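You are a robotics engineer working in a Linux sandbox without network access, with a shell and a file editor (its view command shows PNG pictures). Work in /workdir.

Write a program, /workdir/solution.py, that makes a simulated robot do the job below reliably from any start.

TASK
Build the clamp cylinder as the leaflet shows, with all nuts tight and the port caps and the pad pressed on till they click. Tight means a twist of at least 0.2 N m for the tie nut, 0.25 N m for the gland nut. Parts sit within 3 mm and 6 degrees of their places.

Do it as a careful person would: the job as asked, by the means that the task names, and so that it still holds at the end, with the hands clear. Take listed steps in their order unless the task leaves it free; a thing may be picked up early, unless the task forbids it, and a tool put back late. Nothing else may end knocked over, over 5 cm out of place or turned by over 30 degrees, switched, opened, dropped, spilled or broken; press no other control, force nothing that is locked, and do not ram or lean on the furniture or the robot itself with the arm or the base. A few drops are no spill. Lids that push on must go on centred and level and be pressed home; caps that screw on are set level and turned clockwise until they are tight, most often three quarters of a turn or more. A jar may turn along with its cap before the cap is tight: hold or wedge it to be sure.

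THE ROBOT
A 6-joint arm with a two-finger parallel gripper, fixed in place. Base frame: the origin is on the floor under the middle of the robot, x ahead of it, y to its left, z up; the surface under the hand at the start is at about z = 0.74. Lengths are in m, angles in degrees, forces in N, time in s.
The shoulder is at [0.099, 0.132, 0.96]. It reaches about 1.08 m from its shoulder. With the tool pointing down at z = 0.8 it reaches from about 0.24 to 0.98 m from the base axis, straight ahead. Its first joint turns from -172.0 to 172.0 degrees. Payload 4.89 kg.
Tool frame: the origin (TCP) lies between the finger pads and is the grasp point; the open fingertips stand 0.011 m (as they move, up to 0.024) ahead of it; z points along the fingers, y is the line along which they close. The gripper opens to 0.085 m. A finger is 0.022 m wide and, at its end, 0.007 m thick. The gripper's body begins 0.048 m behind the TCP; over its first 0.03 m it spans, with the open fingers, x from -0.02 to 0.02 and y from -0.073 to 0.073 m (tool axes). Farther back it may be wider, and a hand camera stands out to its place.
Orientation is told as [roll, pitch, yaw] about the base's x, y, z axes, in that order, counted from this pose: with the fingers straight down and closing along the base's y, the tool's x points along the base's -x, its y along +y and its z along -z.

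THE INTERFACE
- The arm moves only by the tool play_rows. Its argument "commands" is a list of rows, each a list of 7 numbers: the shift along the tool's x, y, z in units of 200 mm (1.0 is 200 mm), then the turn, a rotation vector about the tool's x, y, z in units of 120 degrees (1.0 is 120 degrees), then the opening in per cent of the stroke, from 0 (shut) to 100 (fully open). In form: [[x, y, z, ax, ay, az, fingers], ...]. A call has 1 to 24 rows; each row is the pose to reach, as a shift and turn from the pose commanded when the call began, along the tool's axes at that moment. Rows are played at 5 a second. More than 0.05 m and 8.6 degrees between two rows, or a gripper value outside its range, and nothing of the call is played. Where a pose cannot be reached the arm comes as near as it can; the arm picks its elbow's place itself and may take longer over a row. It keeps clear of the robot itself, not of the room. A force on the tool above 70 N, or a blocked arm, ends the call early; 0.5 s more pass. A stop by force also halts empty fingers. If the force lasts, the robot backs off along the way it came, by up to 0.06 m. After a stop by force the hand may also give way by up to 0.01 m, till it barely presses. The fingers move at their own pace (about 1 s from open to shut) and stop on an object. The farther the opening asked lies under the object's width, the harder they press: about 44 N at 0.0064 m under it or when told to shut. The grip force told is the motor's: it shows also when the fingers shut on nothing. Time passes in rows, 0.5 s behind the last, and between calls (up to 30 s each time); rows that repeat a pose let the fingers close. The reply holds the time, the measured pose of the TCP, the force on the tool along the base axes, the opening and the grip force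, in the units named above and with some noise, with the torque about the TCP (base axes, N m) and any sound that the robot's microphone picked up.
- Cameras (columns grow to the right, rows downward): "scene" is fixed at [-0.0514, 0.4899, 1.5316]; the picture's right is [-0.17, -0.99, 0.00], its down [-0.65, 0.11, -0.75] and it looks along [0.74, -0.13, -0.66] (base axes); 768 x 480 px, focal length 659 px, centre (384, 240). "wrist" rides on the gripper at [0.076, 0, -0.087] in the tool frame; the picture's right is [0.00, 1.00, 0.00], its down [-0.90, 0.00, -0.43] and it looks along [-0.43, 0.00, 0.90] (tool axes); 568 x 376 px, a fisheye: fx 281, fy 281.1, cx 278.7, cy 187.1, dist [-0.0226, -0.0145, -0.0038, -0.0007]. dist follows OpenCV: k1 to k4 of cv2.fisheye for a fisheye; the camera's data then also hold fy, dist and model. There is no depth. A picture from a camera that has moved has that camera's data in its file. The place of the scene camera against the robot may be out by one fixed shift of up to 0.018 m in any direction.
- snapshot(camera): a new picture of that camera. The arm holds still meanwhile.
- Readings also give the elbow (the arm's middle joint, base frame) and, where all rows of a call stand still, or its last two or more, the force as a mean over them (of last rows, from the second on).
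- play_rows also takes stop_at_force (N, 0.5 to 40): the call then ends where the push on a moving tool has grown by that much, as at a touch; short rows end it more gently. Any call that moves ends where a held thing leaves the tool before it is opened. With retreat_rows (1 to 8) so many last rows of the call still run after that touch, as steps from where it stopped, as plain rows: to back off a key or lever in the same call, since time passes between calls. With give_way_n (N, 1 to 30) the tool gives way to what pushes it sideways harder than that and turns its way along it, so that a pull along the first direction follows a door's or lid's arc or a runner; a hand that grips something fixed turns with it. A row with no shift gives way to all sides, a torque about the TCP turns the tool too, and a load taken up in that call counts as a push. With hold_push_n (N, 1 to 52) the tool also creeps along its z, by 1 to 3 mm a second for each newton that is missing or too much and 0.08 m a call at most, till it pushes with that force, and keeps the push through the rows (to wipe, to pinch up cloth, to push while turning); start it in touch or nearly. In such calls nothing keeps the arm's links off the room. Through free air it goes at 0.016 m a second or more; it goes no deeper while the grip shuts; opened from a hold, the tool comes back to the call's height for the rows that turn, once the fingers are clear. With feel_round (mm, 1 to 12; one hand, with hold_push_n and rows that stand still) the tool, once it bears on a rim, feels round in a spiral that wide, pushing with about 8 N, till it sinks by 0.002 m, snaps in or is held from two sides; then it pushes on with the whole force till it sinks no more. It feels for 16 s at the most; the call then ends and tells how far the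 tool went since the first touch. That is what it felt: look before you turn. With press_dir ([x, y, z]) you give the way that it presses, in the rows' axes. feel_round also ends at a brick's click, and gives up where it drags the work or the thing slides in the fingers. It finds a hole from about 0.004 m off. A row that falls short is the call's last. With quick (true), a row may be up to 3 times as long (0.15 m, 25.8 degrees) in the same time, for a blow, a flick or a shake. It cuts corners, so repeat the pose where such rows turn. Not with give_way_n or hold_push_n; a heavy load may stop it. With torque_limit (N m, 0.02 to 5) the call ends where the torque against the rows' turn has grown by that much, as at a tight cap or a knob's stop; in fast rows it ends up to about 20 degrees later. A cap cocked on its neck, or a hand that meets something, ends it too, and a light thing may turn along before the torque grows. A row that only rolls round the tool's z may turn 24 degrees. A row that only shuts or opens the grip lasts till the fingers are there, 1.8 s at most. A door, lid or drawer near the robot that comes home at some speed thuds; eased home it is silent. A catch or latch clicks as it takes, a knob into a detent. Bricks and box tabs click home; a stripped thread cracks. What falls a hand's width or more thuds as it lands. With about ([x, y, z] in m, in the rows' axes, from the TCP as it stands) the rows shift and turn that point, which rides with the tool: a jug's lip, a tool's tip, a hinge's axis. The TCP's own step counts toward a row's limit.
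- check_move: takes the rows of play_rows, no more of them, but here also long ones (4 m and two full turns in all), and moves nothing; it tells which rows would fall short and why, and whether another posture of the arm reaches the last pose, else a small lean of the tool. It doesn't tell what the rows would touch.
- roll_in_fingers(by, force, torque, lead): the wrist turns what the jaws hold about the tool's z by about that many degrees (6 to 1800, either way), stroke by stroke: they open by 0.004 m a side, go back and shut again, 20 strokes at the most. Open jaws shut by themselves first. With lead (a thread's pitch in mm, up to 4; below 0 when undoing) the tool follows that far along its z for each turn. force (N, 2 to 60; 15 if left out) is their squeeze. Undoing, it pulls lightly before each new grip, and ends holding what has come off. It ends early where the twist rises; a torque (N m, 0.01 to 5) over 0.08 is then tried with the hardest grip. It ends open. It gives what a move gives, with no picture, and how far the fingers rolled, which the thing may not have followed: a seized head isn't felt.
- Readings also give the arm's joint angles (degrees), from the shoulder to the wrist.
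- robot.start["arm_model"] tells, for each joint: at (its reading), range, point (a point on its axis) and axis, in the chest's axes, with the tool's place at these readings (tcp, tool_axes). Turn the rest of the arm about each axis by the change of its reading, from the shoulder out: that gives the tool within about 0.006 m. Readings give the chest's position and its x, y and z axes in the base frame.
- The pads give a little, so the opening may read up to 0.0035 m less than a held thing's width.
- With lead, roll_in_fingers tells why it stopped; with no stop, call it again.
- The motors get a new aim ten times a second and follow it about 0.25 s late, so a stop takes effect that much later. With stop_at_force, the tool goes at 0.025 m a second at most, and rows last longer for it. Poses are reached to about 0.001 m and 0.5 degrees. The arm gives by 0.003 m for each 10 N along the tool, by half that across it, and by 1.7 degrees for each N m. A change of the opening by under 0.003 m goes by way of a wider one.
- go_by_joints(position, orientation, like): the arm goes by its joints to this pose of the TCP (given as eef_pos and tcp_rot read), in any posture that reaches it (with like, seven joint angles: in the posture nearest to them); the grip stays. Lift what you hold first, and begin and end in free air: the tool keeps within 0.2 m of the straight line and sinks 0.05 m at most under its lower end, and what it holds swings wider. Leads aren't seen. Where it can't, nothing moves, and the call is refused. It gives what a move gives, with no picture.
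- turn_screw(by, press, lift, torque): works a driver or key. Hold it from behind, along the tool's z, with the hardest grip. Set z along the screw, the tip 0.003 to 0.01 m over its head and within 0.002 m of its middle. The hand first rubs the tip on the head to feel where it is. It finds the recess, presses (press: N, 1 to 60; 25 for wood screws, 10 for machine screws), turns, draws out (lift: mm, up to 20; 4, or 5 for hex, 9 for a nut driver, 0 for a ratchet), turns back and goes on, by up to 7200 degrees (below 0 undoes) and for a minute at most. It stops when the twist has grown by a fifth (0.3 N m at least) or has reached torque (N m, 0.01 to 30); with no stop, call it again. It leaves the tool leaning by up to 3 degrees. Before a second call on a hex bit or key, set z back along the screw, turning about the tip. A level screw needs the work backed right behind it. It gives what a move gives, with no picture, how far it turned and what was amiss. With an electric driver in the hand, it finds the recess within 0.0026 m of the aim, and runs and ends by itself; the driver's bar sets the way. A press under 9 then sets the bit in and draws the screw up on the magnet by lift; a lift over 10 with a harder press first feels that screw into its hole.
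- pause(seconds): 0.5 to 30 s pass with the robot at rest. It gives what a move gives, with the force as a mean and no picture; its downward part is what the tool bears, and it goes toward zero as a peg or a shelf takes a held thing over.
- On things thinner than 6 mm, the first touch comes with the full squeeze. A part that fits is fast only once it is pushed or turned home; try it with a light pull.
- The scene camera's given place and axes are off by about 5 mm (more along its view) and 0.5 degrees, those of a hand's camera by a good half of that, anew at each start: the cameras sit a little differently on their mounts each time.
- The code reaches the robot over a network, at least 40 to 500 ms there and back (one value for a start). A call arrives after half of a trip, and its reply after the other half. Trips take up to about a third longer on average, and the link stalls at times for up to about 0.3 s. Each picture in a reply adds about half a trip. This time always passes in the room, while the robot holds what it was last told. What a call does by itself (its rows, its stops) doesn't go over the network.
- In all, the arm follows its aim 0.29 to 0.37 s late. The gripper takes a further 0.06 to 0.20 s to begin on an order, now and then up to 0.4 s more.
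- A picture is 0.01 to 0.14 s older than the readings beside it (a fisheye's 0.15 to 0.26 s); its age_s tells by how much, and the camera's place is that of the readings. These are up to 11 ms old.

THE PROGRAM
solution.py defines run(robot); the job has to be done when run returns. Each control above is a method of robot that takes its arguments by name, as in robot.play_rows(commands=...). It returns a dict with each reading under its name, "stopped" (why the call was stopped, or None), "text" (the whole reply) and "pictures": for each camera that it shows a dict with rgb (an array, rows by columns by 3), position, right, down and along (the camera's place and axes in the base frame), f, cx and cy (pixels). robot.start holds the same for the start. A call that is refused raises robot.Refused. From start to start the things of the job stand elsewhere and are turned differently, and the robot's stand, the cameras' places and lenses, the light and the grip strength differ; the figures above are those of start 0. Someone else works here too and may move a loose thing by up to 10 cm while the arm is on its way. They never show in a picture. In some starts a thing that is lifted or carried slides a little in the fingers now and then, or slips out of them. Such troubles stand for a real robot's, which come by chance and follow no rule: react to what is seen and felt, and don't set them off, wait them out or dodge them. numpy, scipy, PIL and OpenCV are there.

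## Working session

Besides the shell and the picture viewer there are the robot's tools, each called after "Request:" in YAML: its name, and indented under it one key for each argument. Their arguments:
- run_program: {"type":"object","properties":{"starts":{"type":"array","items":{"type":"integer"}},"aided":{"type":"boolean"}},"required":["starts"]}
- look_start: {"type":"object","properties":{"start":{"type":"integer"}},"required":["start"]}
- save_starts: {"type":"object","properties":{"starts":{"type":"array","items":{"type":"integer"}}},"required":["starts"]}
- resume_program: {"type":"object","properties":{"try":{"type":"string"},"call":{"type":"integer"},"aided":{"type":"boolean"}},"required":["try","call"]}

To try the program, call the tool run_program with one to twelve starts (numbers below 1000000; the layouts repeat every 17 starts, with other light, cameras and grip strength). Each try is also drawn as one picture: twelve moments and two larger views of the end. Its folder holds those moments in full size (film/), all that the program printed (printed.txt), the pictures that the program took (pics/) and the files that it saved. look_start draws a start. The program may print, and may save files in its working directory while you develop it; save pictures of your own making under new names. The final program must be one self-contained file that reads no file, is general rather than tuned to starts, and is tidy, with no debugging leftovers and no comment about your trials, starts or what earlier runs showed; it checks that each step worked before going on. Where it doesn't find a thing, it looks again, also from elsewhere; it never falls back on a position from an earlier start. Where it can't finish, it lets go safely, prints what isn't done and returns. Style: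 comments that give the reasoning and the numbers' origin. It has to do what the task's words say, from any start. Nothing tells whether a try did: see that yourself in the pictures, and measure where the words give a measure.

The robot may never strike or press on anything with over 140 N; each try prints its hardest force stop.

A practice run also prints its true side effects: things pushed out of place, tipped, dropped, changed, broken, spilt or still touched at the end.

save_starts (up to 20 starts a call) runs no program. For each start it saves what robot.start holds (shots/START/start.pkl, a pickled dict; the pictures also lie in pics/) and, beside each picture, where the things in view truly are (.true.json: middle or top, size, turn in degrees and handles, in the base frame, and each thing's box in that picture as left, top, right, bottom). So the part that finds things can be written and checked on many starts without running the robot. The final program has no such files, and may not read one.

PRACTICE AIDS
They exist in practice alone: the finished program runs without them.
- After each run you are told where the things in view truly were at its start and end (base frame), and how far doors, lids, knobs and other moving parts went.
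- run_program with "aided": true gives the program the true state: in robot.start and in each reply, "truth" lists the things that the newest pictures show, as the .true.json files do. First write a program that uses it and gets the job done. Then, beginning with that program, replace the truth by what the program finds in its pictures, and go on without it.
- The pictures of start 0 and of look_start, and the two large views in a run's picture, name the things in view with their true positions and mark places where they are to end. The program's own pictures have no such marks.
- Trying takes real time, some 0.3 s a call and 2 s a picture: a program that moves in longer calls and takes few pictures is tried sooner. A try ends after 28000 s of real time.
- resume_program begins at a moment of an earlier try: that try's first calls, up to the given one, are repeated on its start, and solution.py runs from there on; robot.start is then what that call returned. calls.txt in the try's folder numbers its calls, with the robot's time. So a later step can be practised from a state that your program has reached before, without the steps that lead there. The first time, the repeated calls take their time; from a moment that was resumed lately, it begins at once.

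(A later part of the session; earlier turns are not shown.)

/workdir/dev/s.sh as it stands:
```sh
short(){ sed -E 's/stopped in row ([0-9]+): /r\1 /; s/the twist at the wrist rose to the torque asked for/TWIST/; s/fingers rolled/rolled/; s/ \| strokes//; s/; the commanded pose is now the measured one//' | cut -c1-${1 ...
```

View /workdir/start0/pics/000_scene.png

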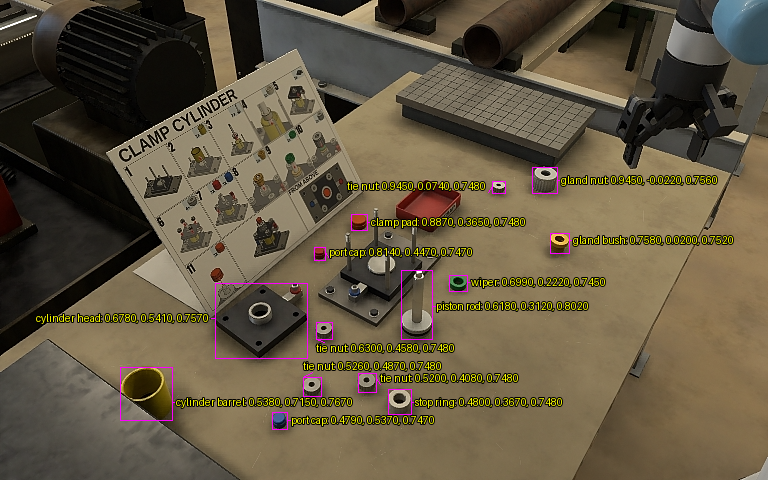

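```bash
cd /workdir && ls runs runs/011_start0 v && . dev/s.sh && sed -n 1,110p runs/011_start2/trace.txt | short 200
```

```text
runs:
002_start0
003_start0
004_start0
005_start0
006_start0
006_start10
006_start16
006_start5
007_start0
008_start0
009_start0
010_start0
011_start0
011_start1
011_start2
011_start5
012_start2
013_start2

runs/011_start0:
calls.txt
ck_caps.pkl
ck_gland.pkl
ck_head.pkl
ck_nuts.pkl
ck_pad.pkl
ck_survey.pkl
ck_tight.pkl
ck_wiper.pkl
film
film.png
log.pkl
pics
printed.txt
solution.py
trace.txt

v:
a.png
b.png
m0.png
m12.png
m16.png
m4.png
m8.png
1 t6/6 play 24   [279.7, 732.4, 1071.7] [0.3, 0.0, -176.4] F  T  g 85.1 0 
2 t8/8 play 5   [279.4, 730.7, 916.9] [-0.1, 0.0, -176.4] F  T  g 85.1 0 
3 snap 0
4 t12/14 play 11   [289.6, 682.5, 913.5] [0.1, -15.1, 102.6] F  T  g 85.1 0 
5 snap 1
6 t15/20 play 12   [308.2, 734.2, 914.7] [-0.1, 15.1, 22.8] F  T  g 85.1 0 
7 snap 2
8 t18/25 play 11   [277.4, 726.6, 915.3] [0.1, 0.1, -57.0] F  T  g 85.1 0 
9 snap 3
10 t24/32 play 19  tcp [-209.2, -6.9, 301.2] [0.1, -0.1, 90.2] F [1.0, 1.0, -0.5] T [0.01, 0.01, 0.02] g 85.1 0 
11 snap 4
12 t26/36 play 6  tcp [-219.3, 206.1, 299.0] [-0.1, 0.0, 90.2] F [0.1, -0.1, 0.6] T [0.0, 0.0, 0.04] g 85.1 0 
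13 snap 5
14 t29/41 play 11  tcp [219.1, 204.8, 300.5] [-0.3, 0.1, 90.1] F [-0.0, -0.4, 0.7] T [-0.01, -0.05, 0.02] g 85.1 0 
15 snap 6
16 t31/46 play 7  tcp [220.4, -25.1, 300.2] [0.1, 0.1, 90.0] F [-0.2, -0.3, -1.0] T [-0.04, 0.0, 0.01] g 85.1 0 
17 snap 7
18 t49/90 paus 0 seconds=0.5 tcp [219.7, -25.5, 300.1] [0.1, 0.0, 90.0] F [-0.2, 0.2, -0.1] T [-0.02, -0.01, 0.02] g 85.1 0 
   # CHECKPOINT survey call 18
19 t52/94 play 12  tcp [92.7, 157.9, 109.2] [-0.1, 0.2, 59.9] F [-0.5, 0.1, -1.6] T [0.0, 0.0, -0.01] g 74.3 0 
20 snap 8
   # pick barrel [189.1, 563.8, 739.3] moved [0.3, 0.8, 0.0] 0.63 240 0 74.0
21 t54/98 play 2  tcp [90.9, 156.6, 83.2] [-0.1, 0.2, 59.9] F [-0.0, -0.1, -0.6] T [0.05, 0.02, -0.02] g 74.3 0 
22 t56/100 play 10 stop_at_f=5 tcp [90.2, 156.7, 50.7] [-0.1, 0.1, 59.9] F [-0.3, -0.9, -0.7] T [-0.01, -0.02, -0.01] g 74.3 0 
23 t59/104 play 2  tcp [90.3, 156.6, 50.8] [0.0, 0.1, 59.9] F [-0.0, 0.0, 0.1] T [0.01, 0.05, 0.04] g 57.1 33 
   # gap 0.0571 held [-0.1, 0.0, 50.8]
24 t62/109 play 13  foot [-0.1, 1.1, 47.1] [0.0, 0.0, 90.3] F [-0.9, -0.6, -2.5] T [-0.02, 0.03, 0.0] g 57.1 33 
25 snap 9
   # in hand [-0.1, 0.4, 50.8] [0. 0. 0.] 0.61
   # in hand [-0.0, 0.6, 51.1] [-0.02  0.36 -0.  ] 0.59
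   #   base [0.1, -0.5, 0.0] 0.53
26 t64/114 play 2  foot [1.2, 0.1, 35.9] [0.0, 0.0, 90.3] F [-0.1, 0.3, -3.0] T [-0.04, 0.0, 0.01] g 57.1 32 
27 t65/116 play 2  foot [0.2, -0.6, 35.1] [0.0, 0.0, 90.3] F [-0.4, 1.1, -2.8] T [-0.01, 0.0, 0.01] g 57.1 32 
28 t67/119 play 7 stop_at_f=6 foot [-0.1, -0.8, 26.0] [0.1, 0.0, 90.3] F [0.7, 0.5, -2.6] T [-0.0, -0.02, 0.02] g 57.1 33 r7 FORCE
29 t68/121 play 2  foot [-0.0, -0.8, 25.9] [0.1, 0.0, 90.3] F [-0.1, -0.2, -0.5] T [-0.05, -0.02, 0.02] g 67.8 0 
30 t70/123 play 4  tcp [-3.3, 1.0, 194.8] [0.0, -0.1, 90.3] F [-0.7, -0.1, 0.1] T [-0.01, 0.0, -0.02] g 67.8 0 
31 snap 10
   # placed barrel [-0.6, 0.4, 26.9] 0.68
32 t73/127 play 8  tcp [170.2, -109.3, 168.3] [0.1, 0.0, 74.9] F [-0.9, -0.4, 0.2] T [0.01, -0.01, -0.02] g 32.0 0 
33 snap 11
   # pick piston rod [110.4, 829.7, 739.3] moved [0.4, 0.7, 0.0] 0.61 255 0 32.0
34 t74/130 play 2  tcp [169.1, -110.0, 156.8] [0.1, 0.0, 74.9] F [0.6, -0.1, 0.1] T [-0.01, 0.02, -0.01] g 32.0 0 
35 t77/132 play 13 stop_at_f=5 tcp [170.4, -111.3, 111.6] [0.1, 0.0, 74.9] F [0.1, 0.9, 0.8] T [0.0, 0.0, 0.02] g 32.0 0 
36 t79/134 play 2  tcp [170.4, -111.2, 111.6] [0.0, 0.0, 74.9] F [0.1, 0.1, 0.1] T [-0.02, 0.01, -0.01] g 15.4 33 
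   # gap 0.0154 held [1.0, 0.0, 111.6]
37 t82/139 play 12  foot [0.3, 0.3, 95.3] [0.2, -0.1, 90.3] F [-0.0, -1.0, -3.1] T [0.0, 0.01, 0.0] g 15.4 32 
38 snap 12
   # in hand [0.5, 0.2, 111.6] [0. 0. 0.] 0.63
   # in hand [0.7, 0.4, 111.2] [-0.2  -0.03  0.  ] 0.63
   #   base [-0.2, -0.5, 0.0] 0.48
39 t84/143 play 2  foot [1.0, -0.2, 85.3] [0.2, -0.1, 90.2] F [-0.1, -0.6, -2.8] T [-0.01, 0.0, 0.01] g 15.4 33 
40 t89/153 play 24 stop_at_f=6 foot [0.9, -1.8, 38.6] [0.2, -0.1, 90.2] F [0.1, 0.2, -4.0] T [0.02, 0.01, 0.0] g 15.4 33 
41 t91/156 play 5 stop_at_f=6 foot [1.2, -1.6, 32.2] [0.2, -0.1, 90.3] F [0.4, 1.0, 1.3] T [0.05, -0.01, -0.01] g 15.4 33 
42 t92/158 play 2  foot [1.2, -1.8, 32.2] [0.2, -0.2, 90.2] F [0.0, 0.1, -0.5] T [0.03, 0.03, -0.02] g 26.2 0 
43 t94/159 play 3  tcp [1.4, -1.4, 197.1] [0.2, -0.2, 90.2] F [-0.3, 0.2, 0.0] T [-0.01, 0.0, 0.0] g 26.2 0 
44 snap 13
   # placed piston rod [0.5, 0.0, 32.1] 0.47
45 t98/164 play 14  tcp [308.6, -187.7, 85.2] [0.0, -11.9, 60.1] F [-0.4, 0.4, -0.9] T [0.02, -0.0, -0.01] g 47.7 0 
46 snap 14
   # pick stop ring [-30.5, 908.0, 739.3] moved [0.2, -0.3, 0.0] 0.62 240 12 48.0
47 t99/167 play 2  tcp [311.0, -183.5, 48.1] [0.0, -11.9, 60.1] F [0.6, 0.2, -1.2] T [0.01, -0.0, -0.03] g 47.7 0 
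48 t101/168 play 7 stop_at_f=5 tcp [312.3, -185.2, 28.6] [0.0, -11.9, 60.1] F [0.5, -0.2, -0.5] T [0.02, 0.01, -0.02] g 47.7 0 
49 t103/170 play 2  tcp [312.3, -185.2, 28.7] [0.0, -11.9, 60.1] F [-0.1, 0.0, -0.1] T [0.03, 0.02, -0.01] g 30.8 33 
   # gap 0.0308 held [1.9, 0.0, 28.9]
50 t104/172 play 4  foot [310.0, -174.4, 8.2] [0.0, -11.9, 60.1] F [0.4, -0.2, -0.4] T [0.01, -0.01, -0.01] g 30.8 33 
51 t106/175 play 8 stop_at_f=4 foot [311.4, -175.0, 0.0] [0.0, -11.9, 60.1] F [-0.4, 0.9, 3.0] T [0.05, -0.01, -0.04] g 30.8 32 
52 t108/176 play 2  foot [311.3, -175.1, -1.8] [0.0, -11.9, 60.1] F [0.0, 0.0, 0.6] T [0.0, 0.01, 0.01] g 42.3 0 
53 t109/177 play 3  tcp [313.8, -171.0, 85.9] [0.1, -11.9, 60.1] F [-0.6, -0.2, -0.1] T [0.0, 0.03, 0.05] g 42.3 0 
54 t111/179 play 3  tcp [311.8, -175.2, 86.2] [-0.2, 0.1, 60.1] F [0.1, 0.4, 0.0] T [-0.03, 0.01, 0.01] g 47.9 0 
55 snap 15
   # pick stop ring [-32.7, 894.8, 739.3] moved [-0.5, 0.2, 0.0] 0.64 240 0 48.0
56 t112/182 play 2  tcp [312.7, -175.0, 49.5] [-0.2, 0.1, 60.1] F [-0.3, -0.1, 0.7] T [-0.02, -0.01, 0.04] g 47.9 0 
57 t114/183 play 7 stop_at_f=5 tcp [311.8, -176.0, 25.2] [-0.2, 0.0, 60.1] F [0.2, 0.4, -0.3] T [0.05, 0.01, 0.01] g 47.9 0 
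58 t116/186 play 2  tcp [311.8, -176.0, 25.3] [-0.2, 0.0, 59.9] F [0.1, -0.0, -0.2] T [0.02, -0.0, 0.0] g 30.7 33 
   # gap 0.0307 held [0.8, 0.0, 25.3]
59 t119/192 play 14  foot [2.6, -0.7, 170.1] [-0.1, -0.1, 89.7] F [-0.4, 0.2, 0.1] T [0.01, -0.01, 0.01] g 30.7 33 
60 snap 16
   # in hand [-0.0, 0.4, 25.3] [0. 0. 0.] 0.53
   # in hand [-0.7, 0.4, 25.9] [ 0.   -1.12 -0.  ] 0.55
   #   base [-0.4, -0.3, 0.0] 0.51
61 t121/195 play 2  foot [-0.0, -0.0, 161.1] [-0.1, -0.1, 90.3] F [-0.2, -0.2, 0.0] T [0.02, -0.0, -0.02] g 30.7 33 
62 t126/203 play 24 stop_at_f=6 foot [-1.9, 0.9, 114.6] [0.0, -0.1, 90.2] F [0.8, -0.1, -0.4] T [-0.01, 0.0, -0.01] g 30.7 33 
63 t130/210 play 14 stop_at_f=6 foot [-2.0, 0.9, 87.8] [0.0, -0.2, 90.2] F [0.1, -0.9, 0.6] T [-0.02, -0.04, -0.02] g 30.7 33 
64 t131/211 play 2  foot [-2.3, 1.1, 87.9] [0.0, -0.2, 90.2] F [0.1, -0.4, 0.1] T [0.03, -0.02, 0.01] g 42.1 0 
65 t132/212 play 3  tcp [-2.7, -0.0, 193.9] [-0.5, 0.0, 90.3] F [0.2, -0.3, -0.3] T [-0.02, 0.0, -0.01] g 42.1 0 
66 snap 17
   # placed stop ring [-0.7, -0.1, 51.3] 0.56
67 t136/216 play 11  tcp [295.0, 47.1, 107.5] [0.0, -0.1, 89.7] F [-0.5, 0.3, -0.4] T [-0.01, 0.01, -0.03] g 51.1 0 
68 snap 18
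   # pick head [-14.6, 672.4, 739.3] moved [-0.0, 0.5, 0.0] 0.61 270 0 50.5
69 t137/219 play 2  tcp [294.4, 48.3, 65.4] [0.0, -0.1, 89.7] F [0.3, -0.1, -1.1] T [-0.01, -0.01, -0.03] g 51.1 0 
70 t139/220 play 7 stop_at_f=5 tcp [294.8, 48.0, 44.0] [0.0, -0.1, 89.7] F [-0.1, 0.1, 0.0] T [-0.01, 0.01, 0.02] g 51.1 0 
71 t141/222 play 2  tcp [294.7, 47.9, 44.8] [-0.1, -0.1, 90.1] F [0.1, 0.1, 0.0] T [0.03, -0.03, 0.01] g 34.9 33 
   # gap 0.0349 held [-0.6, 0.0, 44.8]
72 t146/230 play 24  foot [-0.7, -1.9, 139.7] [0.1, -0.2, -42.8] F [-0.1, 0.4, -3.4] T [0.0, 0.0, 0.02] g 34.9 33 
73 t147/232 play 2  foot [-0.6, -1.0, 114.6] [0.1, -0.2, -42.8] F [-0.4, -0.5, -4.9] T [0.01, -0.05, 0.03] g 34.9 34 
74 snap 19
   # in hand [-0.1, -0.1, 44.8] [ 0.    0.   -1.88] 0.56
   # in hand [0.8, -0.3, 44.6] [ 0.3   2.25 -1.72] 0.68
   #   base [0.1, -0.0, 0.0] 0.45
75 t149/236 play 2  foot [-0.5, -0.6, 104.9] [0.1, -0.2, -44.8] F [0.3, 0.5, -4.3] T [-0.01, -0.01, -0.01] g 34.9 33 
76 t153/240 play 17 stop_at_f=6 foot [0.0, -0.2, 77.9] [0.1, -0.3, -44.7] F [0.6, -0.6, -1.9] T [0.03, -0.0, 0.0] g 34.9 33 r17 FORCE
77 t154/241 play 2  foot [0.0, -0.2, 77.9] [0.1, -0.3, -44.7] F [-0.3, -0.0, -0.6] T [-0.03, 0.0, -0.01] g 44.5 0 
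78 t156/243 play 3  tcp [-0.2, 0.4, 196.1] [0.1, -0.3, -44.7] F [0.3, 0.1, -0.2] T [-0.03, 0.03, -0.01] g 44.5 0 
79 snap 20
   # placed head [0.5, -0.3, 77.4] 0.47
80 t157/245 paus 0 seconds=0.5 tcp [-0.3, 0.4, 196.0] [0.1, -0.3, -44.7] F [0.1, 0.1, 0.2] T [0.01, 0.01, -0.04] g 44.5 0 
   # CHECKPOINT head call 80
81 t161/247 play 18  tcp [36.5, 235.3, 87.5] [-0.1, -0.2, 60.0] F [-0.6, 0.0, -0.7] T [0.0, 0.01, -0.01] g 41.8 0 
82 snap 21
```

```bash
cd /workdir && . dev/s.sh && sed -n 111,135p runs/011_start2/trace.txt | short 250; echo ...; grep -n -A3 "torque=0.35" runs/011_start2/trace.txt | short 250 | head -60; echo; sed -n '/CHECKPOINT wiper/,$p' runs/011_start2/trace.txt | short 250
```

```text
   # pick tie nut [244.9, 486.7, 739.3] moved [0.3, 0.8, 0.0] 0.58 240 0 42.0
83 t163/250 play 2  tcp [35.6, 232.3, 48.0] [-0.1, -0.2, 59.9] F [0.1, 0.3, -0.1] T [-0.01, 0.0, 0.02] g 41.8 0 
84 t165/251 play 6 stop_at_f=5 tcp [35.1, 234.3, 29.0] [-0.1, -0.2, 59.9] F [0.3, -0.6, -0.4] T [-0.01, 0.0, -0.01] g 41.8 0 
85 t166/253 play 2  tcp [35.1, 234.2, 29.1] [-0.1, -0.2, 59.9] F [-0.2, 0.1, 0.0] T [-0.02, -0.03, 0.02] g 24.1 32 
   # gap 0.0241 held [-0.5, 0.0, 29.1]
86 t169/257 play 10  foot [38.2, 38.7, 118.1] [-0.3, -0.3, 45.2] F [-0.3, -0.4, 0.0] T [0.02, -0.0, 0.02] g 24.1 32 
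87 snap 22
   # in hand [-0.6, 0.5, 29.1] [0. 0. 0.] 0.45
   # in hand [-0.6, 0.5, 29.0] [ 0.02 -0.14  0.  ] 0.45
   #   base [-0.2, 0.2, 0.0] 0.52
88 t172/262 play 9  foot [39.2, 39.0, 109.3] [-0.1, 0.0, 105.0] F [-0.2, -0.6, -0.3] T [-0.03, 0.02, -0.01] g 24.1 33 
89 t174/265 play 18 stop_at_f=5 foot [39.4, 39.2, 104.5] [0.0, -0.1, 105.0] F [0.1, 0.4, 0.1] T [-0.02, -0.05, 0.03] g 24.1 33 r8 FORCE
90 t175/266 play 2 stop_at_f=10 foot [39.4, 39.2, 104.5] [0.0, -0.1, 105.0] F [0.7, 0.7, 2.2] T [0.01, -0.03, 0.0] g 24.1 33 
91 t179/271 play 16 torque_li=0.15 foot [38.5, 38.9, 104.0] [0.0, -0.1, -15.1] F [0.3, 0.7, 3.0] T [-0.01, -0.05, 0.04] g 24.1 33 
92 t180/273 play 7 stop_at_f=4 foot [38.5, 38.9, 104.1] [0.0, -0.1, -15.0] F [0.1, 0.7, 0.0] T [-0.0, -0.01, -0.04] g 24.1 33 r5 FORCE
   # pull True
93 t182/274 play 2  foot [38.5, 38.9, 104.0] [0.0, -0.1, -14.9] F [0.2, -0.1, 0.0] T [0.04, -0.0, -0.03] g 33.9 0 
94 snap 23
   # height 104.5 0.54 head [-0.4, 0.1, 77.1] [ 0.1  -0.23  0.29]
95 t183/277 play 2  tcp [39.2, 39.2, 133.1] [0.0, -0.1, -14.9] F [-0.8, 0.2, 0.2] T [-0.02, 0.0, 0.01] g 33.9 0 
96 t247/335 roll 0 by=1588.1253005430317 lead=1.25 torque=0.1 tcp [38.9, 39.0, 130.6] [0.5, 0.0, -84.7] F [-0.2, 0.0, 0.2] T [-0.0, -0.02, 0.01] g 37.2 0 rolled: 970.0: 6
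97 snap 24
   # height 101.0 0.5 head [0.1, 0.2, 77.5] [ 0.28 -0.    0.44]
98 t250/341 play 10  tcp [39.8, 39.3, 129.1] [0.3, 0.0, -14.9] F [0.9, -0.5, 0.8] T [0.02, 0.02, 0.02] g 34.3 0 
99 t251/342 play 2  tcp [39.8, 39.3, 129.2] [0.3, 0.0, -15.0] F [0.0, 0.2, -0.9] T [-0.0, -0.01, -0.01] g 34.3 0 
...
276:207 t946/1192 roll 0 by=720 lead=1.25 torque=0.35 tcp [38.5, 39.2, 125.7] [0.1, 0.1, -25.7] F [0.1, 0.0, 0.1] T [-0.01, 0.02, 0.0] g 37.2 0 rolled: 8.0: 2 | stopped: TWIST
277-208 t948/1195 play 2  tcp [38.5, 39.2, 125.8] [0.0, 0.1, -25.8] F [0.0, -0.1, 0.2] T [-0.01, -0.03, -0.04] g 24.0 32 
278-209 t949/1197 play 21 torque_li=0.3 tcp [38.6, 39.2, 125.8] [0.1, 0.1, -27.7] F [0.2, -0.9, -0.7] T [-0.02, 0.01, -0.15] g 24.0 33 r4 the torque grew by the amount asked
279-210 t950/1199 paus 0 seconds=0.5 tcp [38.5, 39.2, 125.8] [0.0, 0.1, -27.5] F [-0.1, -0.0, 0.4] T [-0.13, 0.06, -0.07] g 24.0 33 
--
287:217 t972/1227 roll 0 by=720 lead=1.25 torque=0.35 tcp [-39.4, -38.6, 125.9] [0.0, 0.0, -3.5] F [0.2, -0.1, -0.1] T [-0.01, 0.01, 0.0] g 37.2 0 rolled: 39.0: 2 | stopped: TWIST
288-218 t974/1229 play 2  tcp [-39.4, -38.6, 126.0] [0.0, 0.0, -3.5] F [-0.1, -0.1, 0.2] T [-0.1, 0.02, 0.02] g 24.2 32 
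289-219 t975/1232 play 21 torque_li=0.3 tcp [-39.3, -38.6, 126.0] [0.0, 0.0, -5.5] F [0.5, -0.9, 0.6] T [-0.01, -0.03, -0.13] g 24.2 33 r4 the torque grew by the amount asked
290-220 t976/1234 paus 0 seconds=0.5 tcp [-39.3, -38.6, 126.0] [0.0, 0.0, -5.2] F [-0.4, 0.1, 0.1] T [-0.08, 0.09, -0.05] g 24.2 32 
--
300:229 t1002/1265 roll 0 by=720 lead=1.25 torque=0.35 tcp [-39.4, 39.6, 124.7] [0.2, 0.2, 72.8] F [-0.1, -0.1, -0.1] T [0.0, 0.0, 0.02] g 39.3 0 rolled: 51.0: 2 | stopped: TWIST
301-230 t1004/1267 play 2  tcp [-39.4, 39.6, 124.7] [0.2, 0.2, 72.8] F [0.1, -0.1, 0.2] T [-0.07, -0.19, -0.08] g 23.8 32 
302-231 t1006/1271 play 21 torque_li=0.3 tcp [-39.4, 39.5, 124.7] [0.2, 0.2, 71.0] F [-0.5, -0.4, 0.8] T [-0.06, -0.04, -0.16] g 23.8 33 r4 the torque grew by the amount asked
303-232 t1007/1274 paus 0 seconds=0.5 tcp [-39.4, 39.5, 124.7] [0.1, 0.2, 71.3] F [-0.2, -0.2, 0.0] T [0.09, 0.21, 0.02] g 23.8 33 
--
310:238 t1026/1299 roll 0 by=720 lead=1.25 torque=0.35 tcp [39.1, -38.6, 125.6] [-0.1, 0.1, 42.2] F [0.6, -0.3, 0.2] T [0.0, 0.06, -0.01] g 39.1 0 rolled: 19.0: 2 | stopped: TWIST
311-239 t1028/1301 play 2  tcp [39.1, -38.5, 125.6] [-0.1, 0.1, 42.2] F [-0.2, 0.2, 0.3] T [0.12, 0.15, -0.03] g 23.6 33 
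312-240 t1030/1304 play 21 torque_li=0.3 tcp [39.2, -38.5, 125.6] [-0.1, 0.1, 40.0] F [0.1, -0.0, 0.6] T [0.0, 0.01, -0.1] g 23.6 33 r4 the torque grew by the amount asked
313-241 t1030/1306 paus 0 seconds=0.5 tcp [39.2, -38.5, 125.6] [-0.1, 0.1, 40.1] F [-0.1, 0.1, 0.1] T [-0.09, 0.06, -0.01] g 23.6 32 
--
321:248 t1052/1336 roll 0 by=720 lead=1.25 torque=0.35 tcp [39.6, 38.8, 125.7] [0.0, 0.1, -29.3] F [0.4, 0.0, 0.1] T [-0.01, 0.04, 0.02] g 38.5 0 rolled: 9.0: 2 | stopped: TWIST
322-249 t1053/1340 play 2  tcp [39.6, 38.8, 125.7] [0.0, 0.1, -29.1] F [-0.2, 0.1, 0.2] T [0.16, -0.12, 0.19] g 24.1 33 
323-250 t1054/1343 play 21 torque_li=0.3 tcp [39.6, 38.8, 125.7] [0.0, 0.1, -29.2] F [0.5, 0.2, 0.2] T [0.02, -0.03, 0.0] g 24.1 33 r3 the torque grew by the amount asked
324-251 t1055/1346 paus 0 seconds=0.5 tcp [39.6, 38.8, 125.7] [0.0, 0.1, -29.0] F [0.1, 0.1, 0.4] T [0.11, -0.15, 0.12] g 24.1 33 
--
333:259 t1080/1386 roll 0 by=720 lead=1.25 torque=0.35 tcp [-38.9, -38.7, 124.7] [-0.1, -0.2, -24.6] F [-0.1, -0.1, 0.2] T [0.0, 0.03, -0.03] g 38.5 0 rolled: 52.0: 2 | stopped: TWIST
334-260 t1081/1389 play 2  tcp [-38.9, -38.7, 124.7] [-0.1, -0.2, -24.6] F [0.0, 0.1, 0.2] T [0.14, -0.08, 0.03] g 24.0 33 
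335-261 t1082/1392 play 21 torque_li=0.3 tcp [-38.8, -38.7, 124.7] [-0.1, -0.2, -25.3] F [0.2, -1.1, -0.1] T [-0.03, -0.03, -0.12] g 24.0 33 r3 the torque grew by the amount asked
336-262 t1084/1395 paus 0 seconds=0.5 tcp [-38.8, -38.7, 124.7] [-0.1, -0.2, -25.0] F [-0.4, 0.0, 0.8] T [-0.19, 0.13, -0.02] g 24.0 33 
--
346:271 t1108/1432 roll 0 by=720 lead=1.25 torque=0.35 tcp [-39.2, 39.6, 126.7] [0.0, -0.1, 70.2] F [-0.1, 0.0, -0.1] T [-0.01, 0.04, -0.01] g 37.4 0 rolled: 0.0: 2 | stopped: TWIST
347-272 t1109/1436 play 2  tcp [-39.1, 39.6, 126.8] [0.0, -0.1, 70.3] F [0.0, 0.2, -0.0] T [-0.01, 0.03, 0.03] g 23.9 32 
348-273 t1110/1439 play 21 torque_li=0.3 tcp [-39.1, 39.6, 126.8] [0.0, -0.1, 69.9] F [-0.1, 1.0, -0.1] T [0.02, 0.05, -0.06] g 24.4 33 r3 the torque grew by the amount asked
349-274 t1111/1441 paus 0 seconds=0.5 tcp [-39.1, 39.6, 126.8] [0.0, -0.1, 70.1] F [0.1, -0.2, 0.1] T [0.09, 0.18, 0.02] g 24.4 33 
--
357:281 t1134/1480 roll 0 by=720 lead=1.25 torque=0.35 tcp [38.6, -38.4, 125.2] [-0.2, -0.2, 76.1] F [0.2, -0.0, 0.0] T [0.01, -0.03, -0.02] g 38.3 0 rolled: 52.0: 2 | stopped: TWIST
358-282 t1136/1482 play 2  tcp [38.6, -38.4, 125.2] [-0.2, -0.2, 76.1] F [0.1, -0.0, 0.1] T [0.08, 0.08, 0.01] g 24.2 33 
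359-283 t1137/1484 play 21 torque_li=0.3 tcp [38.5, -38.4, 125.2] [-0.2, -0.2, 75.2] F [-0.3, 0.0, 0.4] T [-0.04, 0.0, -0.05] g 24.7 33 r4 the torque grew by the amount asked
360-284 t1138/1486 paus 0 seconds=0.5 tcp [38.5, -38.4, 125.2] [-0.2, -0.2, 75.4] F [0.0, -0.2, 0.1] T [-0.03, 0.0, 0.02] g 24.7 33 

   # CHECKPOINT wiper call 353
354 t1262/1676 play 9  tcp [-45.5, 106.3, 93.4] [0.1, -0.2, 60.0] F [-0.6, -0.1, -1.1] T [0.03, -0.0, -0.02] g 62.1 0 
355 snap 65
   # pick gland nut [324.5, 617.6, 739.3] moved [-0.3, 0.6, 0.0] 0.61 240 0 62.0
356 t1264/1679 play 2  tcp [-45.9, 101.2, 63.0] [0.1, -0.1, 60.1] F [-1.0, -0.5, 0.5] T [-0.01, 0.02, 0.02] g 62.1 0 
357 t1266/1682 play 9 stop_at_f=5 tcp [-43.9, 101.3, 34.1] [0.1, -0.2, 60.1] F [-0.1, -0.1, -0.6] T [-0.0, -0.01, 0.0] g 62.1 0 
358 t1268/1685 play 2  tcp [-43.8, 101.4, 34.2] [-0.2, 0.0, 60.1] F [-0.2, 0.1, -0.0] T [0.0, 0.0, 0.02] g 45.2 32 
   # gap 0.0452 held [0.8, 0.0, 34.2]
359 t1271/1689 play 10  foot [2.1, -0.1, 170.4] [0.0, 0.0, 90.0] F [0.1, -0.4, -0.5] T [0.01, -0.0, -0.02] g 45.2 32 
360 snap 66
   # in hand [-0.0, 0.2, 34.2] [0. 0. 0.] 0.66
   # in hand [1.2, 0.3, 33.2] [-0.03  0.95 -0.  ] 0.65
   #   base [-0.3, -0.4, 0.0] 0.51
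361 t1274/1697 play 9  foot [-0.3, -1.1, 159.8] [-0.3, -0.1, 150.1] F [-0.8, 0.8, -0.9] T [0.0, 0.03, -0.01] g 45.2 32 
362 t1275/1699 play 2  foot [0.1, 0.7, 159.9] [-0.3, -0.1, 150.0] F [0.4, 0.1, -0.5] T [-0.01, 0.0, 0.02] g 45.2 32 
363 t1276/1701 play 2  foot [0.1, 0.7, 159.8] [-0.3, -0.1, 150.0] F [0.6, 0.3, -0.4] T [0.02, -0.02, 0.01] g 45.2 32 
364 t1277/1703 play 2  foot [-1.0, -0.1, 160.4] [-0.1, 0.3, 150.4] F [-0.0, -0.2, -0.3] T [-0.02, 0.0, 0.0] g 45.2 32 
365 t1283/1711 play 24 stop_at_f=5 foot [-1.1, -1.1, 112.6] [-0.1, 0.3, 150.4] F [-0.7, -0.7, -1.5] T [-0.01, 0.02, 0.03] g 45.2 32 
366 t1284/1715 play 9 stop_at_f=5 foot [-0.6, 0.1, 109.1] [0.0, 0.3, 150.4] F [0.2, 0.1, -0.5] T [0.06, -0.01, 0.0] g 45.2 32 r4 FORCE
367 t1285/1719 play 2 stop_at_f=10 foot [-0.6, 0.1, 109.1] [0.0, 0.3, 150.4] F [3.7, -1.6, 2.0] T [0.05, -0.02, -0.01] g 45.2 32 
368 t1289/1731 play 16 torque_li=0.15 foot [-1.6, -0.3, 108.7] [0.1, -0.2, 30.1] F [-1.8, -2.0, 2.8] T [-0.02, 0.02, 0.07] g 45.2 33 
369 t1291/1736 play 7 stop_at_f=4 foot [-1.6, -0.3, 108.7] [0.1, -0.2, 30.0] F [0.7, -0.2, 0.4] T [-0.05, -0.01, -0.02] g 45.2 32 r6 FORCE
   # pull True
370 t1292/1738 play 2  foot [-1.1, -1.3, 108.6] [0.1, -0.2, 30.5] F [-0.1, 0.2, 0.2] T [0.02, 0.02, -0.03] g 54.6 0 
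371 snap 67
   # height 110.0 0.54 head [-1.0, -0.1, 77.2] [ 0.15 -0.07 -0.24]
372 t1348/1833 roll 0 by=720 lead=1.5 torque=0.4 tcp [-1.0, 0.3, 140.8] [-0.4, -0.1, 30.8] F [-0.1, 0.1, 0.1] T [0.02, -0.0, 0.0] g 67.4 0 rolled: 720.0: 6
373 snap 68
   # height 106.8 0.56 head [-1.0, 0.1, 77.4] [-0.34  0.01 -0.3 ]
374 t1402/1947 roll 0 by=720 lead=1.5 torque=0.4 tcp [-1.5, 0.3, 138.3] [-0.2, -0.7, -10.1] F [0.1, 0.2, -0.1] T [0.0, 0.03, 0.04] g 67.4 0 rolled: 619.0: 6 | stopped: TWIST
375 snap 69
   # height 104.2 0.64 head [-1.1, 0.1, 76.8] [ 0.14 -0.33 -0.2 ]
376 t1405/1956 play 2  tcp [-1.5, 0.3, 138.3] [-0.2, -0.6, -10.0] F [-0.0, 0.2, 0.4] T [-0.53, 0.16, 0.11] g 45.1 32 
377 t1406/1960 play 21 torque_li=0.35 tcp [-1.4, 0.3, 138.3] [-0.2, -0.6, -10.4] F [-0.1, -2.0, -0.3] T [0.16, 0.04, -0.22] g 45.1 32 r3 the torque grew by the amount asked
378 t1407/1965 paus 0 seconds=0.5 tcp [-1.4, 0.3, 138.2] [-0.2, -0.6, -10.2] F [0.5, 0.2, 0.3] T [0.21, -0.0, -0.11] g 45.1 32 
379 t1408/1968 play 2  tcp [-1.4, 0.3, 138.2] [-0.2, -0.6, -10.2] F [0.1, -0.2, -0.0] T [0.01, -0.0, 0.02] g 56.3 0 
380 t1410/1970 play 3  tcp [-1.4, 0.6, 195.4] [-0.2, -0.6, -10.2] F [0.9, 0.6, 0.5] T [-0.0, -0.01, -0.02] g 56.3 0 
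381 snap 70
   # placed gland nut [-0.5, -0.2, 104.6] 0.74
382 t1411/1973 paus 0 seconds=0.5 tcp [-1.5, 0.6, 195.3] [-0.2, -0.6, -10.2] F [0.2, 0.1, -0.2] T [0.01, 0.01, -0.04] g 56.3 0 
   # CHECKPOINT gland call 382
383 t1415/1976 play 14  tcp [-186.3, 55.0, 87.1] [0.1, 0.0, 60.0] F [0.3, 0.1, 0.4] T [-0.02, 0.01, 0.0] g 46.1 0 
384 snap 71
   # pick clamp pad [466.1, 664.6, 739.3] moved [-0.3, 0.6, 0.0] 0.61 240 0 46.0
385 t1416/1979 play 2  tcp [-185.7, 57.5, 47.6] [0.1, 0.0, 60.0] F [-0.1, 0.4, 0.3] T [0.04, 0.03, 0.01] g 46.1 0 
386 t1418/1980 play 7 stop_at_f=5 tcp [-187.0, 55.3, 27.7] [0.1, 0.0, 60.0] F [-0.1, 0.3, -0.6] T [-0.0, -0.02, 0.0] g 46.1 0 
387 t1420/1982 play 2  tcp [-187.0, 55.3, 27.6] [0.1, 0.0, 60.4] F [0.1, 0.3, 0.2] T [0.03, -0.03, -0.01] g 30.1 33 
   # gap 0.0301 held [1.0, 0.0, 27.6]
388 t1423/1986 play 11  foot [-0.6, -0.0, 171.1] [0.4, 0.0, 90.2] F [0.2, -0.6, -0.5] T [0.04, 0.01, 0.0] g 30.1 33 
389 snap 72
   # in hand [0.5, 0.2, 27.6] [0. 0. 0.] 0.51
   # in hand [1.3, 0.2, 26.6] [0.03 2.29 0.  ] 0.55
   #   base [-0.3, -0.3, 0.0] 0.51
390 t1424/1990 play 2  foot [-1.6, 0.6, 161.5] [-0.3, 0.1, 90.2] F [-0.1, 0.3, -0.9] T [0.0, 0.02, -0.03] g 30.1 33 
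391 t1425/1991 play 2  foot [1.0, 0.0, 161.1] [-0.3, 0.1, 90.2] F [0.1, 0.1, -0.2] T [0.01, -0.01, 0.03] g 30.1 33 
392 t1426/1992 play 2  foot [-0.1, 0.3, 161.1] [0.4, -0.1, 90.2] F [-0.4, -0.2, -0.2] T [-0.01, 0.01, -0.03] g 30.1 33 
393 t1429/1998 play 9 stop_at_f=6 foot [-0.4, -0.4, 147.9] [0.2, 0.0, 90.2] F [-0.3, 0.1, 0.4] T [0.0, 0.08, -0.02] g 30.1 33 heard: snap | r9 FORCE
394 t1432/2005 play 9 stop_at_f=10 foot [-0.5, -0.5, 147.9] [0.2, 0.0, 90.2] F [0.4, 0.9, 6.3] T [0.08, 0.06, -0.02] g 30.1 33 
395 t1434/2011 play 9 stop_at_f=20 foot [-0.4, -0.4, 147.9] [0.1, -0.2, 90.2] F [-1.3, 1.7, 13.2] T [0.12, 0.03, 0.02] g 30.1 33 
396 t1436/2019 play 9 stop_at_f=30 foot [-0.4, -1.1, 145.0] [0.2, -0.1, 90.2] F [-0.6, 4.1, 15.7] T [0.14, -0.02, 0.04] g 30.1 33 
397 t1438/2022 play 2  foot [-0.5, -1.1, 145.1] [0.3, -0.1, 90.2] F [0.2, 0.0, 0.2] T [0.02, -0.03, 0.0] g 39.6 0 
398 t1440/2023 play 2  tcp [-0.7, -1.6, 196.5] [0.3, -0.1, 90.2] F [-0.5, -0.3, -0.3] T [-0.04, 0.01, 0.01] g 39.6 0 
399 snap 73
   # placed clamp pad [0.2, 0.1, 149.0] 0.61
400 t1441/2026 paus 0 seconds=0.5 tcp [-0.7, -1.6, 196.5] [0.3, -0.1, 90.2] F [0.2, 0.1, -0.2] T [0.0, 0.02, 0.04] g 39.6 0 
   # CHECKPOINT pad call 400
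```

```bash
cd /workdir && . dev/s.sh && cat dev/x5.py | head -60; cat runs/013_start2/trace.txt | short 160 | sed -n 1,40p
```

```text
def foot(j): return j.base.pose.local((j.arm.pose @ j.held.pose).p)[2]/MM
def home(j,place,z=None): return Body(place.kind, j.base.pose @ upright(np.r_[place.home[:2],z or place.home[2]] * MM, np.pi))
def fetch(j,place):
    part = min((b for b in j.loose if b.kind is place.kind), key=lambda b: np.linalg.norm(b.pose.p-j.arm.shoulder))
    if j.pick(part):
        j.pick(j.set_down_nearer())
    return j.bring(place)
def height(j,place,z):
    v=j.look()
    b=best_shift([v],home(j,place,z),np.arange(-6,6,0.3)[:,None]*MM*Z,j.mounted); b=fit([v],b,(.3,.3,3,0,0,0),j.mounted); z=j.base.pose.local(b.pose.p)[2]
    h=fit([v],j.mounted[4],(1,1,2,2,2,1),j.mounted+[b],j.base.pose.R)
    note('height',mm(z),round(b.score,2),'head',mm(j.base.pose.local(h.pose.p)),np.round(turn_of(j.mounted[4].pose.R.T@h.pose.R)/DEG,2))
    return z/MM
def leave(j,place,z=None):
    j.mounted.append(home(j,place,z))
    j.arm.grip(place.kind.width + 10 * MM); j.held = None
    j.arm.go(j.arm.aim.shifted(Z * (0.04 if place.kind is BLUE_CAP else BENCH_Z + 0.195 - j.arm.aim.p[2])))
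    v = j.look()
    b = fit([v], j.mounted[-1], (2, 2, 2, 0, 0, 0 if place.kind.round else 2), j.mounted)
    note('placed', place.kind.name, mm(j.base.pose.local(b.pose.p)), round(b.score, 2))
def lower(j,place,goal,stop=None,slack=2):
    j.arm.go_exactly(goal.shifted(Z * (place.entry - place.home[2] + 4) * MM))
    end=stop or place.home[2]-2
    j.arm.feel(Z*(end-foot(j))*MM, 6)
    if foot(j) > (stop or place.home[2]) + slack:
        note('STUCK at',foot(j))
        j.arm.play([j.arm.aim] * 2, hold_push_n=12, feel_round=3)
        j.arm.feel(Z*(end-foot(j))*MM, 6)
def start_thread(j,place,goal,turn_back):
    j.arm.go_exactly(goal.turned(Z*turn_back*DEG,(goal@j.held.pose).p).shifted(Z * (place.entry - place.home[2] + 3) * MM))
    j.arm.feel(Z*(place.home[2]-4-foot(j))*MM,5,1*MM if place.kind is NUT else 2*MM)
    j.arm.feel(-Z*1*MM,10,1*MM)
    j.arm.roll_by(120*DEG,torque_limit=0.15)
    note('pull',j.arm.feel(Z*4*MM,4,0.7*MM))
    z=foot(j); j.arm.grip(place.kind.width+8*MM); j.held=None
    return z
def at_nut(j,place,facing,z):
    R=turn(Z*(bearing(j.base.pose.R[:,0])+facing+np.pi-60*DEG))@DOWN
    return Pose(j.base.pose.world(np.r_[place.home[:2],z]*MM)+Z*(place.kind.tips+tip_reach(place.kind.width)),R)
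def run(robot):
    r,j=resume(robot,'/workdir/runs/011_start2/ck_tight.pkl')
    def angles():
        j.look(); note('true',[(t['centre'],t['yaw'],t['tilt']) for t in r.pics[-1]['truth'] if t['name'] in ('tie nut','cylinder head')])
    try:
        for rep in range(2):
          for place in LEAFLET[4:8]:
            facing=min(np.array(place.facings)*DEG+60*DEG,key=lambda f:abs(j.arm.roll(at_nut(j,place,f,97))))
            j.travel(at_nut(j,place,facing+30*DEG,97+20),36*MM); j.arm.go_exactly(at_nut(j,place,facing+30*DEG,97))
            angles()
            j.arm.grip(0); j.arm.roll_by(60*DEG,1*DEG,torque_limit=0.3)
            for k in range(3 if rep==0 else 0):
                j.arm.roll_by(0.8*DEG)
            j.arm.grip(36*MM); angles()
            j.arm.go(j.arm.aim.shifted(Z*0.03))
    finally: r.save()
1 t3/2 play 10   [220.2, 708.1, 1029.0] [-0.1, 0.2, 66.6] F  T  g 85.1 0 
   # first rad/tan/z [1.5, 0.1, -1.0] tilt [-0.2, -0.0, 0.0]
2 t5/4 play 8   [-66.2, 796.5, 1029.9] [0.1, 0.0, 66.5] F  T  g 85.1 0 
   # out rad/tan/z [0.7, -0.5, -0.1] tilt [0.0, 0.1, -0.1]
3 t7/6 play 8   [220.1, 707.1, 1030.6] [0.0, 0.2, 66.5] F  T  g 85.1 0 
   # back rad/tan/z [0.6, -0.1, 0.6] tilt [-0.2, 0.1, -0.1]
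4 t9/7 paus 0 seconds=1.0  [220.2, 707.0, 1030.7] [0.0, 0.2, 66.6] F  T  g 85.1 0 
   # pause rad/tan/z [0.5, -0.2, 0.7] tilt [-0.2, 0.1, 0.0]
5 t10/7 play 2   [220.6, 706.5, 1020.3] [0.0, 0.2, 66.6] F  T  g 85.1 0 
   # down10 rad/tan/z [0.1, -0.7, 0.3] tilt [-0.2, 0.1, 0.0]
6 t12/8 play 6   [220.0, 706.1, 1009.7] [0.0, 0.2, 66.6] F  T  g 85.1 0 
   # down20 rad/tan/z [-0.4, -0.3, -0.3] tilt [-0.2, 0.1, 0.0]
7 t13/10 play 2   [219.8, 706.9, 1030.3] [0.0, 0.1, 66.6] F  T  g 85.1 0 
   # up rad/tan/z [0.3, 0.2, 0.3] tilt [-0.1, 0.0, 0.0]
8 t15/11 play 8   [507.3, 616.7, 1028.5] [0.2, 0.1, 66.6] F  T  g 85.1 0 
   # out rad/tan/z [0.0, -1.2, -1.5] tilt [-0.0, 0.2, 0.0]
9 t18/12 play 8   [221.1, 708.0, 1030.9] [0.0, 0.1, 66.5] F  T  g 85.1 0 
   # back rad/tan/z [1.7, -0.8, 0.9] tilt [-0.1, 0.0, -0.1]
10 t19/13 paus 0 seconds=1.0  [221.5, 707.8, 1030.9] [0.1, 0.1, 66.5] F  T  g 85.1 0 
   # pause rad/tan/z [1.6, -1.2, 0.9] tilt [-0.1, 0.1, -0.1]
11 t20/14 play 2   [221.3, 708.0, 1020.3] [0.1, 0.1, 66.5] F  T  g 85.1 0 
   # down10 rad/tan/z [1.8, -1.0, 0.3] tilt [-0.1, 0.1, -0.1]
12 t22/15 play 6   [219.7, 706.8, 1009.5] [0.1, 0.1, 66.5] F  T  g 85.1 0 
   # down20 rad/tan/z [0.2, 0.2, -0.5] tilt [-0.1, 0.1, -0.1]
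13 t23/15 play 2   [220.2, 706.5, 1029.9] [0.1, 0.1, 66.5] F  T  g 85.1 0 
   # up rad/tan/z [0.0, -0.3, -0.1] tilt [-0.1, 0.1, -0.1]
14 t26/17 play 8   [129.9, 421.0, 1029.8] [-0.2, -0.1, 66.5] F  T  g 85.1 0 
   # out rad/tan/z [0.6, 1.0, -0.2] tilt [0.0, -0.2, -0.1]
15 t28/18 play 8   [221.0, 704.9, 1028.4] [0.0, 0.1, 66.5] F  T  g 85.1 0 
   # back rad/tan/z [-1.3, -1.6, -1.6] tilt [-0.1, 0.0, -0.1]
16 t30/19 paus 0 seconds=1.0  [221.1, 704.8, 1028.4] [0.0, 0.1, 66.5] F  T  g 85.1 0 
   # pause rad/tan/z [-1.3, -1.7, -1.6] tilt [-0.1, 0.0, -0.1]
17 t31/20 play 2   [220.4, 705.7, 1019.2] [0.0, 0.1, 66.5] F  T  g 85.1 0 
   # down10 rad/tan/z [-0.7, -0.8, -0.8] tilt [-0.1, 0.0, -0.1]
18 t32/22 play 6   [219.9, 706.1, 1010.4] [0.0, 0.1, 66.5] F  T  g 85.1 0 
   # down20 rad/tan/z [-0.5, -0.2, 0.4] tilt [-0.1, 0.0, -0.1]
19 t34/23 play 2   [218.9, 705.6, 1030.7] [0.0, 0.1, 66.5] F  T  g 85.1 0 
   # up rad/tan/z [-1.2, 0.6, 0.7] tilt [-0.1, 0.0, -0.1]
20 t35/23 play 2   [219.0, 705.7, 1030.6] [0.0, 0.1, 66.5] F  T  g 85.1 0 
   # tan+0.4 rad/tan/z [-1.1, 0.2, 0.6] tilt [-0.1, 0.0, -0.1]
```

```bash
cd /workdir && . dev/s.sh && for s in 0 2 5; do echo == $s; grep -B2 -A1 "heard" runs/011_start$s/trace.txt | short 200 | sed -E 's/\[[-0-9., ]+\] F/F/; s/T \[[^]]*\]//'; done; tail -5 runs/011_start1/trace.txt | short 300
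```

```text
== 0
273 t1176/1569 play 9 stop_at_f=6 foot [75.9, 0.6, 30.3] F [-0.8, -1.0, 1.4]  g 18.3 44 r9 FORCE
274 t1179/1573 play 9 stop_at_f=10 foot [75.7, 0.5, 30.1] F [-0.4, 1.4, 8.6]  g 18.3 43 
275 t1181/1577 play 9 stop_at_f=20 foot [75.7, 0.8, 29.0] F [0.2, 3.5, 15.3]  g 18.3 43 heard: snap
276 t1184/1580 play 9 stop_at_f=30 foot [75.7, 0.8, 28.9] F [1.2, 5.7, 22.4]  g 17.9 44 
--
291 t1210/1616 play 9 stop_at_f=6 foot [-75.9, 0.1, 101.2] F [-0.2, -0.8, 0.4]  g 19.0 44 r9 FORCE
292 t1212/1621 play 9 stop_at_f=10 foot [-76.2, -0.2, 101.0] F [0.5, 1.4, 7.1]  g 19.0 44 
293 t1215/1625 play 9 stop_at_f=20 foot [-75.8, -0.3, 99.9] F [1.6, 2.6, 14.2]  g 19.0 44 heard: snap
294 t1217/1630 play 9 stop_at_f=30 foot [-75.9, -0.3, 99.7] F [2.8, 3.0, 22.3]  g 19.0 44 
--
362 t1439/2010 play 2  foot [-0.4, -0.4, 161.1] F [0.4, -0.4, -1.7]  g 29.0 44 
363 t1440/2011 play 2  foot [-0.4, -0.4, 161.0] F [-0.4, 0.1, -0.3]  g 29.0 44 
364 t1443/2016 play 9 stop_at_f=6 foot [-0.4, -0.5, 148.0] F [-0.4, 0.7, -0.3]  g 29.0 44 heard: snap | r9 FORCE
365 t1445/2020 play 9 stop_at_f=10 foot [-0.4, -0.5, 147.9] F [0.3, 1.3, 8.4]  g 29.0 44 
== 2
299 t1164/1521 play 9 stop_at_f=10 foot [75.3, -0.3, 31.1] F [-2.2, 3.7, 0.6]  g 18.8 33 
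300 t1166/1525 play 9 stop_at_f=20 foot [75.1, -0.2, 30.0] F [-1.1, 4.6, 4.8]  g 18.8 32 
301 t1169/1528 play 9 stop_at_f=30 foot [75.1, 0.3, 29.0] F [-0.4, 8.3, 11.5]  g 18.8 32 heard: snap
302 t1170/1530 play 2  foot [75.1, 0.3, 28.9] F [0.1, 0.3, 0.3]  g 28.6 0 
--
315 t1190/1558 play 9 stop_at_f=10 foot [-76.3, 0.2, 102.9] F [-1.7, 0.6, -0.5]  g 18.6 33 
316 t1192/1564 play 9 stop_at_f=20 foot [-76.2, -0.1, 101.1] F [-0.1, 2.0, 4.3]  g 18.6 33 
317 t1195/1568 play 9 stop_at_f=30 foot [-76.6, 0.3, 100.1] F [-1.9, 1.4, 10.1]  g 18.6 33 heard: snap
318 t1197/1570 play 2  foot [-76.7, 0.3, 100.2] F [-0.2, 0.1, 0.0]  g 28.9 0 
--
391 t1425/1991 play 2  foot [1.0, 0.0, 161.1] F [0.1, 0.1, -0.2]  g 30.1 33 
392 t1426/1992 play 2  foot [-0.1, 0.3, 161.1] F [-0.4, -0.2, -0.2]  g 30.1 33 
393 t1429/1998 play 9 stop_at_f=6 foot [-0.4, -0.4, 147.9] F [-0.3, 0.1, 0.4]  g 30.1 33 heard: snap | r9 FORCE
394 t1432/2005 play 9 stop_at_f=10 foot [-0.5, -0.5, 147.9] F [0.4, 0.9, 6.3]  g 30.1 33 
== 5
272 t1168/1530 play 9 stop_at_f=6 foot [76.1, 0.2, 30.2] F [-1.1, -0.4, 0.7]  g 18.1 30 r9 FORCE
273 t1171/1533 play 9 stop_at_f=10 foot [75.9, -0.0, 30.0] F [0.3, 1.9, 9.4]  g 18.1 30 
274 t1173/1536 play 9 stop_at_f=20 foot [75.8, 0.3, 29.1] F [1.0, 3.9, 14.1]  g 18.1 29 heard: snap
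275 t1176/1540 play 9 stop_at_f=30 foot [75.4, 0.2, 28.2] F [0.7, 7.0, 20.4]  g 18.1 30 
--
286 t1194/1564 play 2  foot [-76.4, 0.6, 112.0] F [-0.1, -0.3, 0.2]  g 19.3 29 
287 t1196/1568 play 9 stop_at_f=6 foot [-76.5, -0.4, 100.9] F [0.4, -0.4, 5.5]  g 19.3 29 
288 t1199/1573 play 9 stop_at_f=10 foot [-76.5, -0.2, 100.0] F [2.3, 1.6, 11.6]  g 19.3 30 heard: snap
289 t1202/1578 play 9 stop_at_f=20 foot [-76.6, -0.2, 99.8] F [0.1, 2.8, 18.2]  g 19.3 29 
166 t802/1033 play 19  tcp [39.4, 38.3, 144.6] [0.1, 0.3, -149.9] F [0.1, -0.5, 0.3] T [0.01, -0.0, -0.02] g 36.2 0 
167 t804/1034 play 2  tcp [39.8, 39.1, 125.5] [-0.1, -0.2, -150.4] F [-0.6, -1.1, 0.7] T [0.03, -0.01, 0.02] g 36.4 0 
168 t874/1134 roll 0 by=720 lead=1.25 torque=0.12 tcp [37.5, 38.5, 158.6] [-0.4, -0.7, -17.5] F [0.2, 0.4, 1.1] T [-0.06, 0.04, -0.01] g 85.4 0 stopped: FORCE | rolled: 232.0: 4
169 snap 40
   # height 96.2 0.63 head [-0.6, 0.4, 76.4] [ 0.13 -0.02 -0.03]
```

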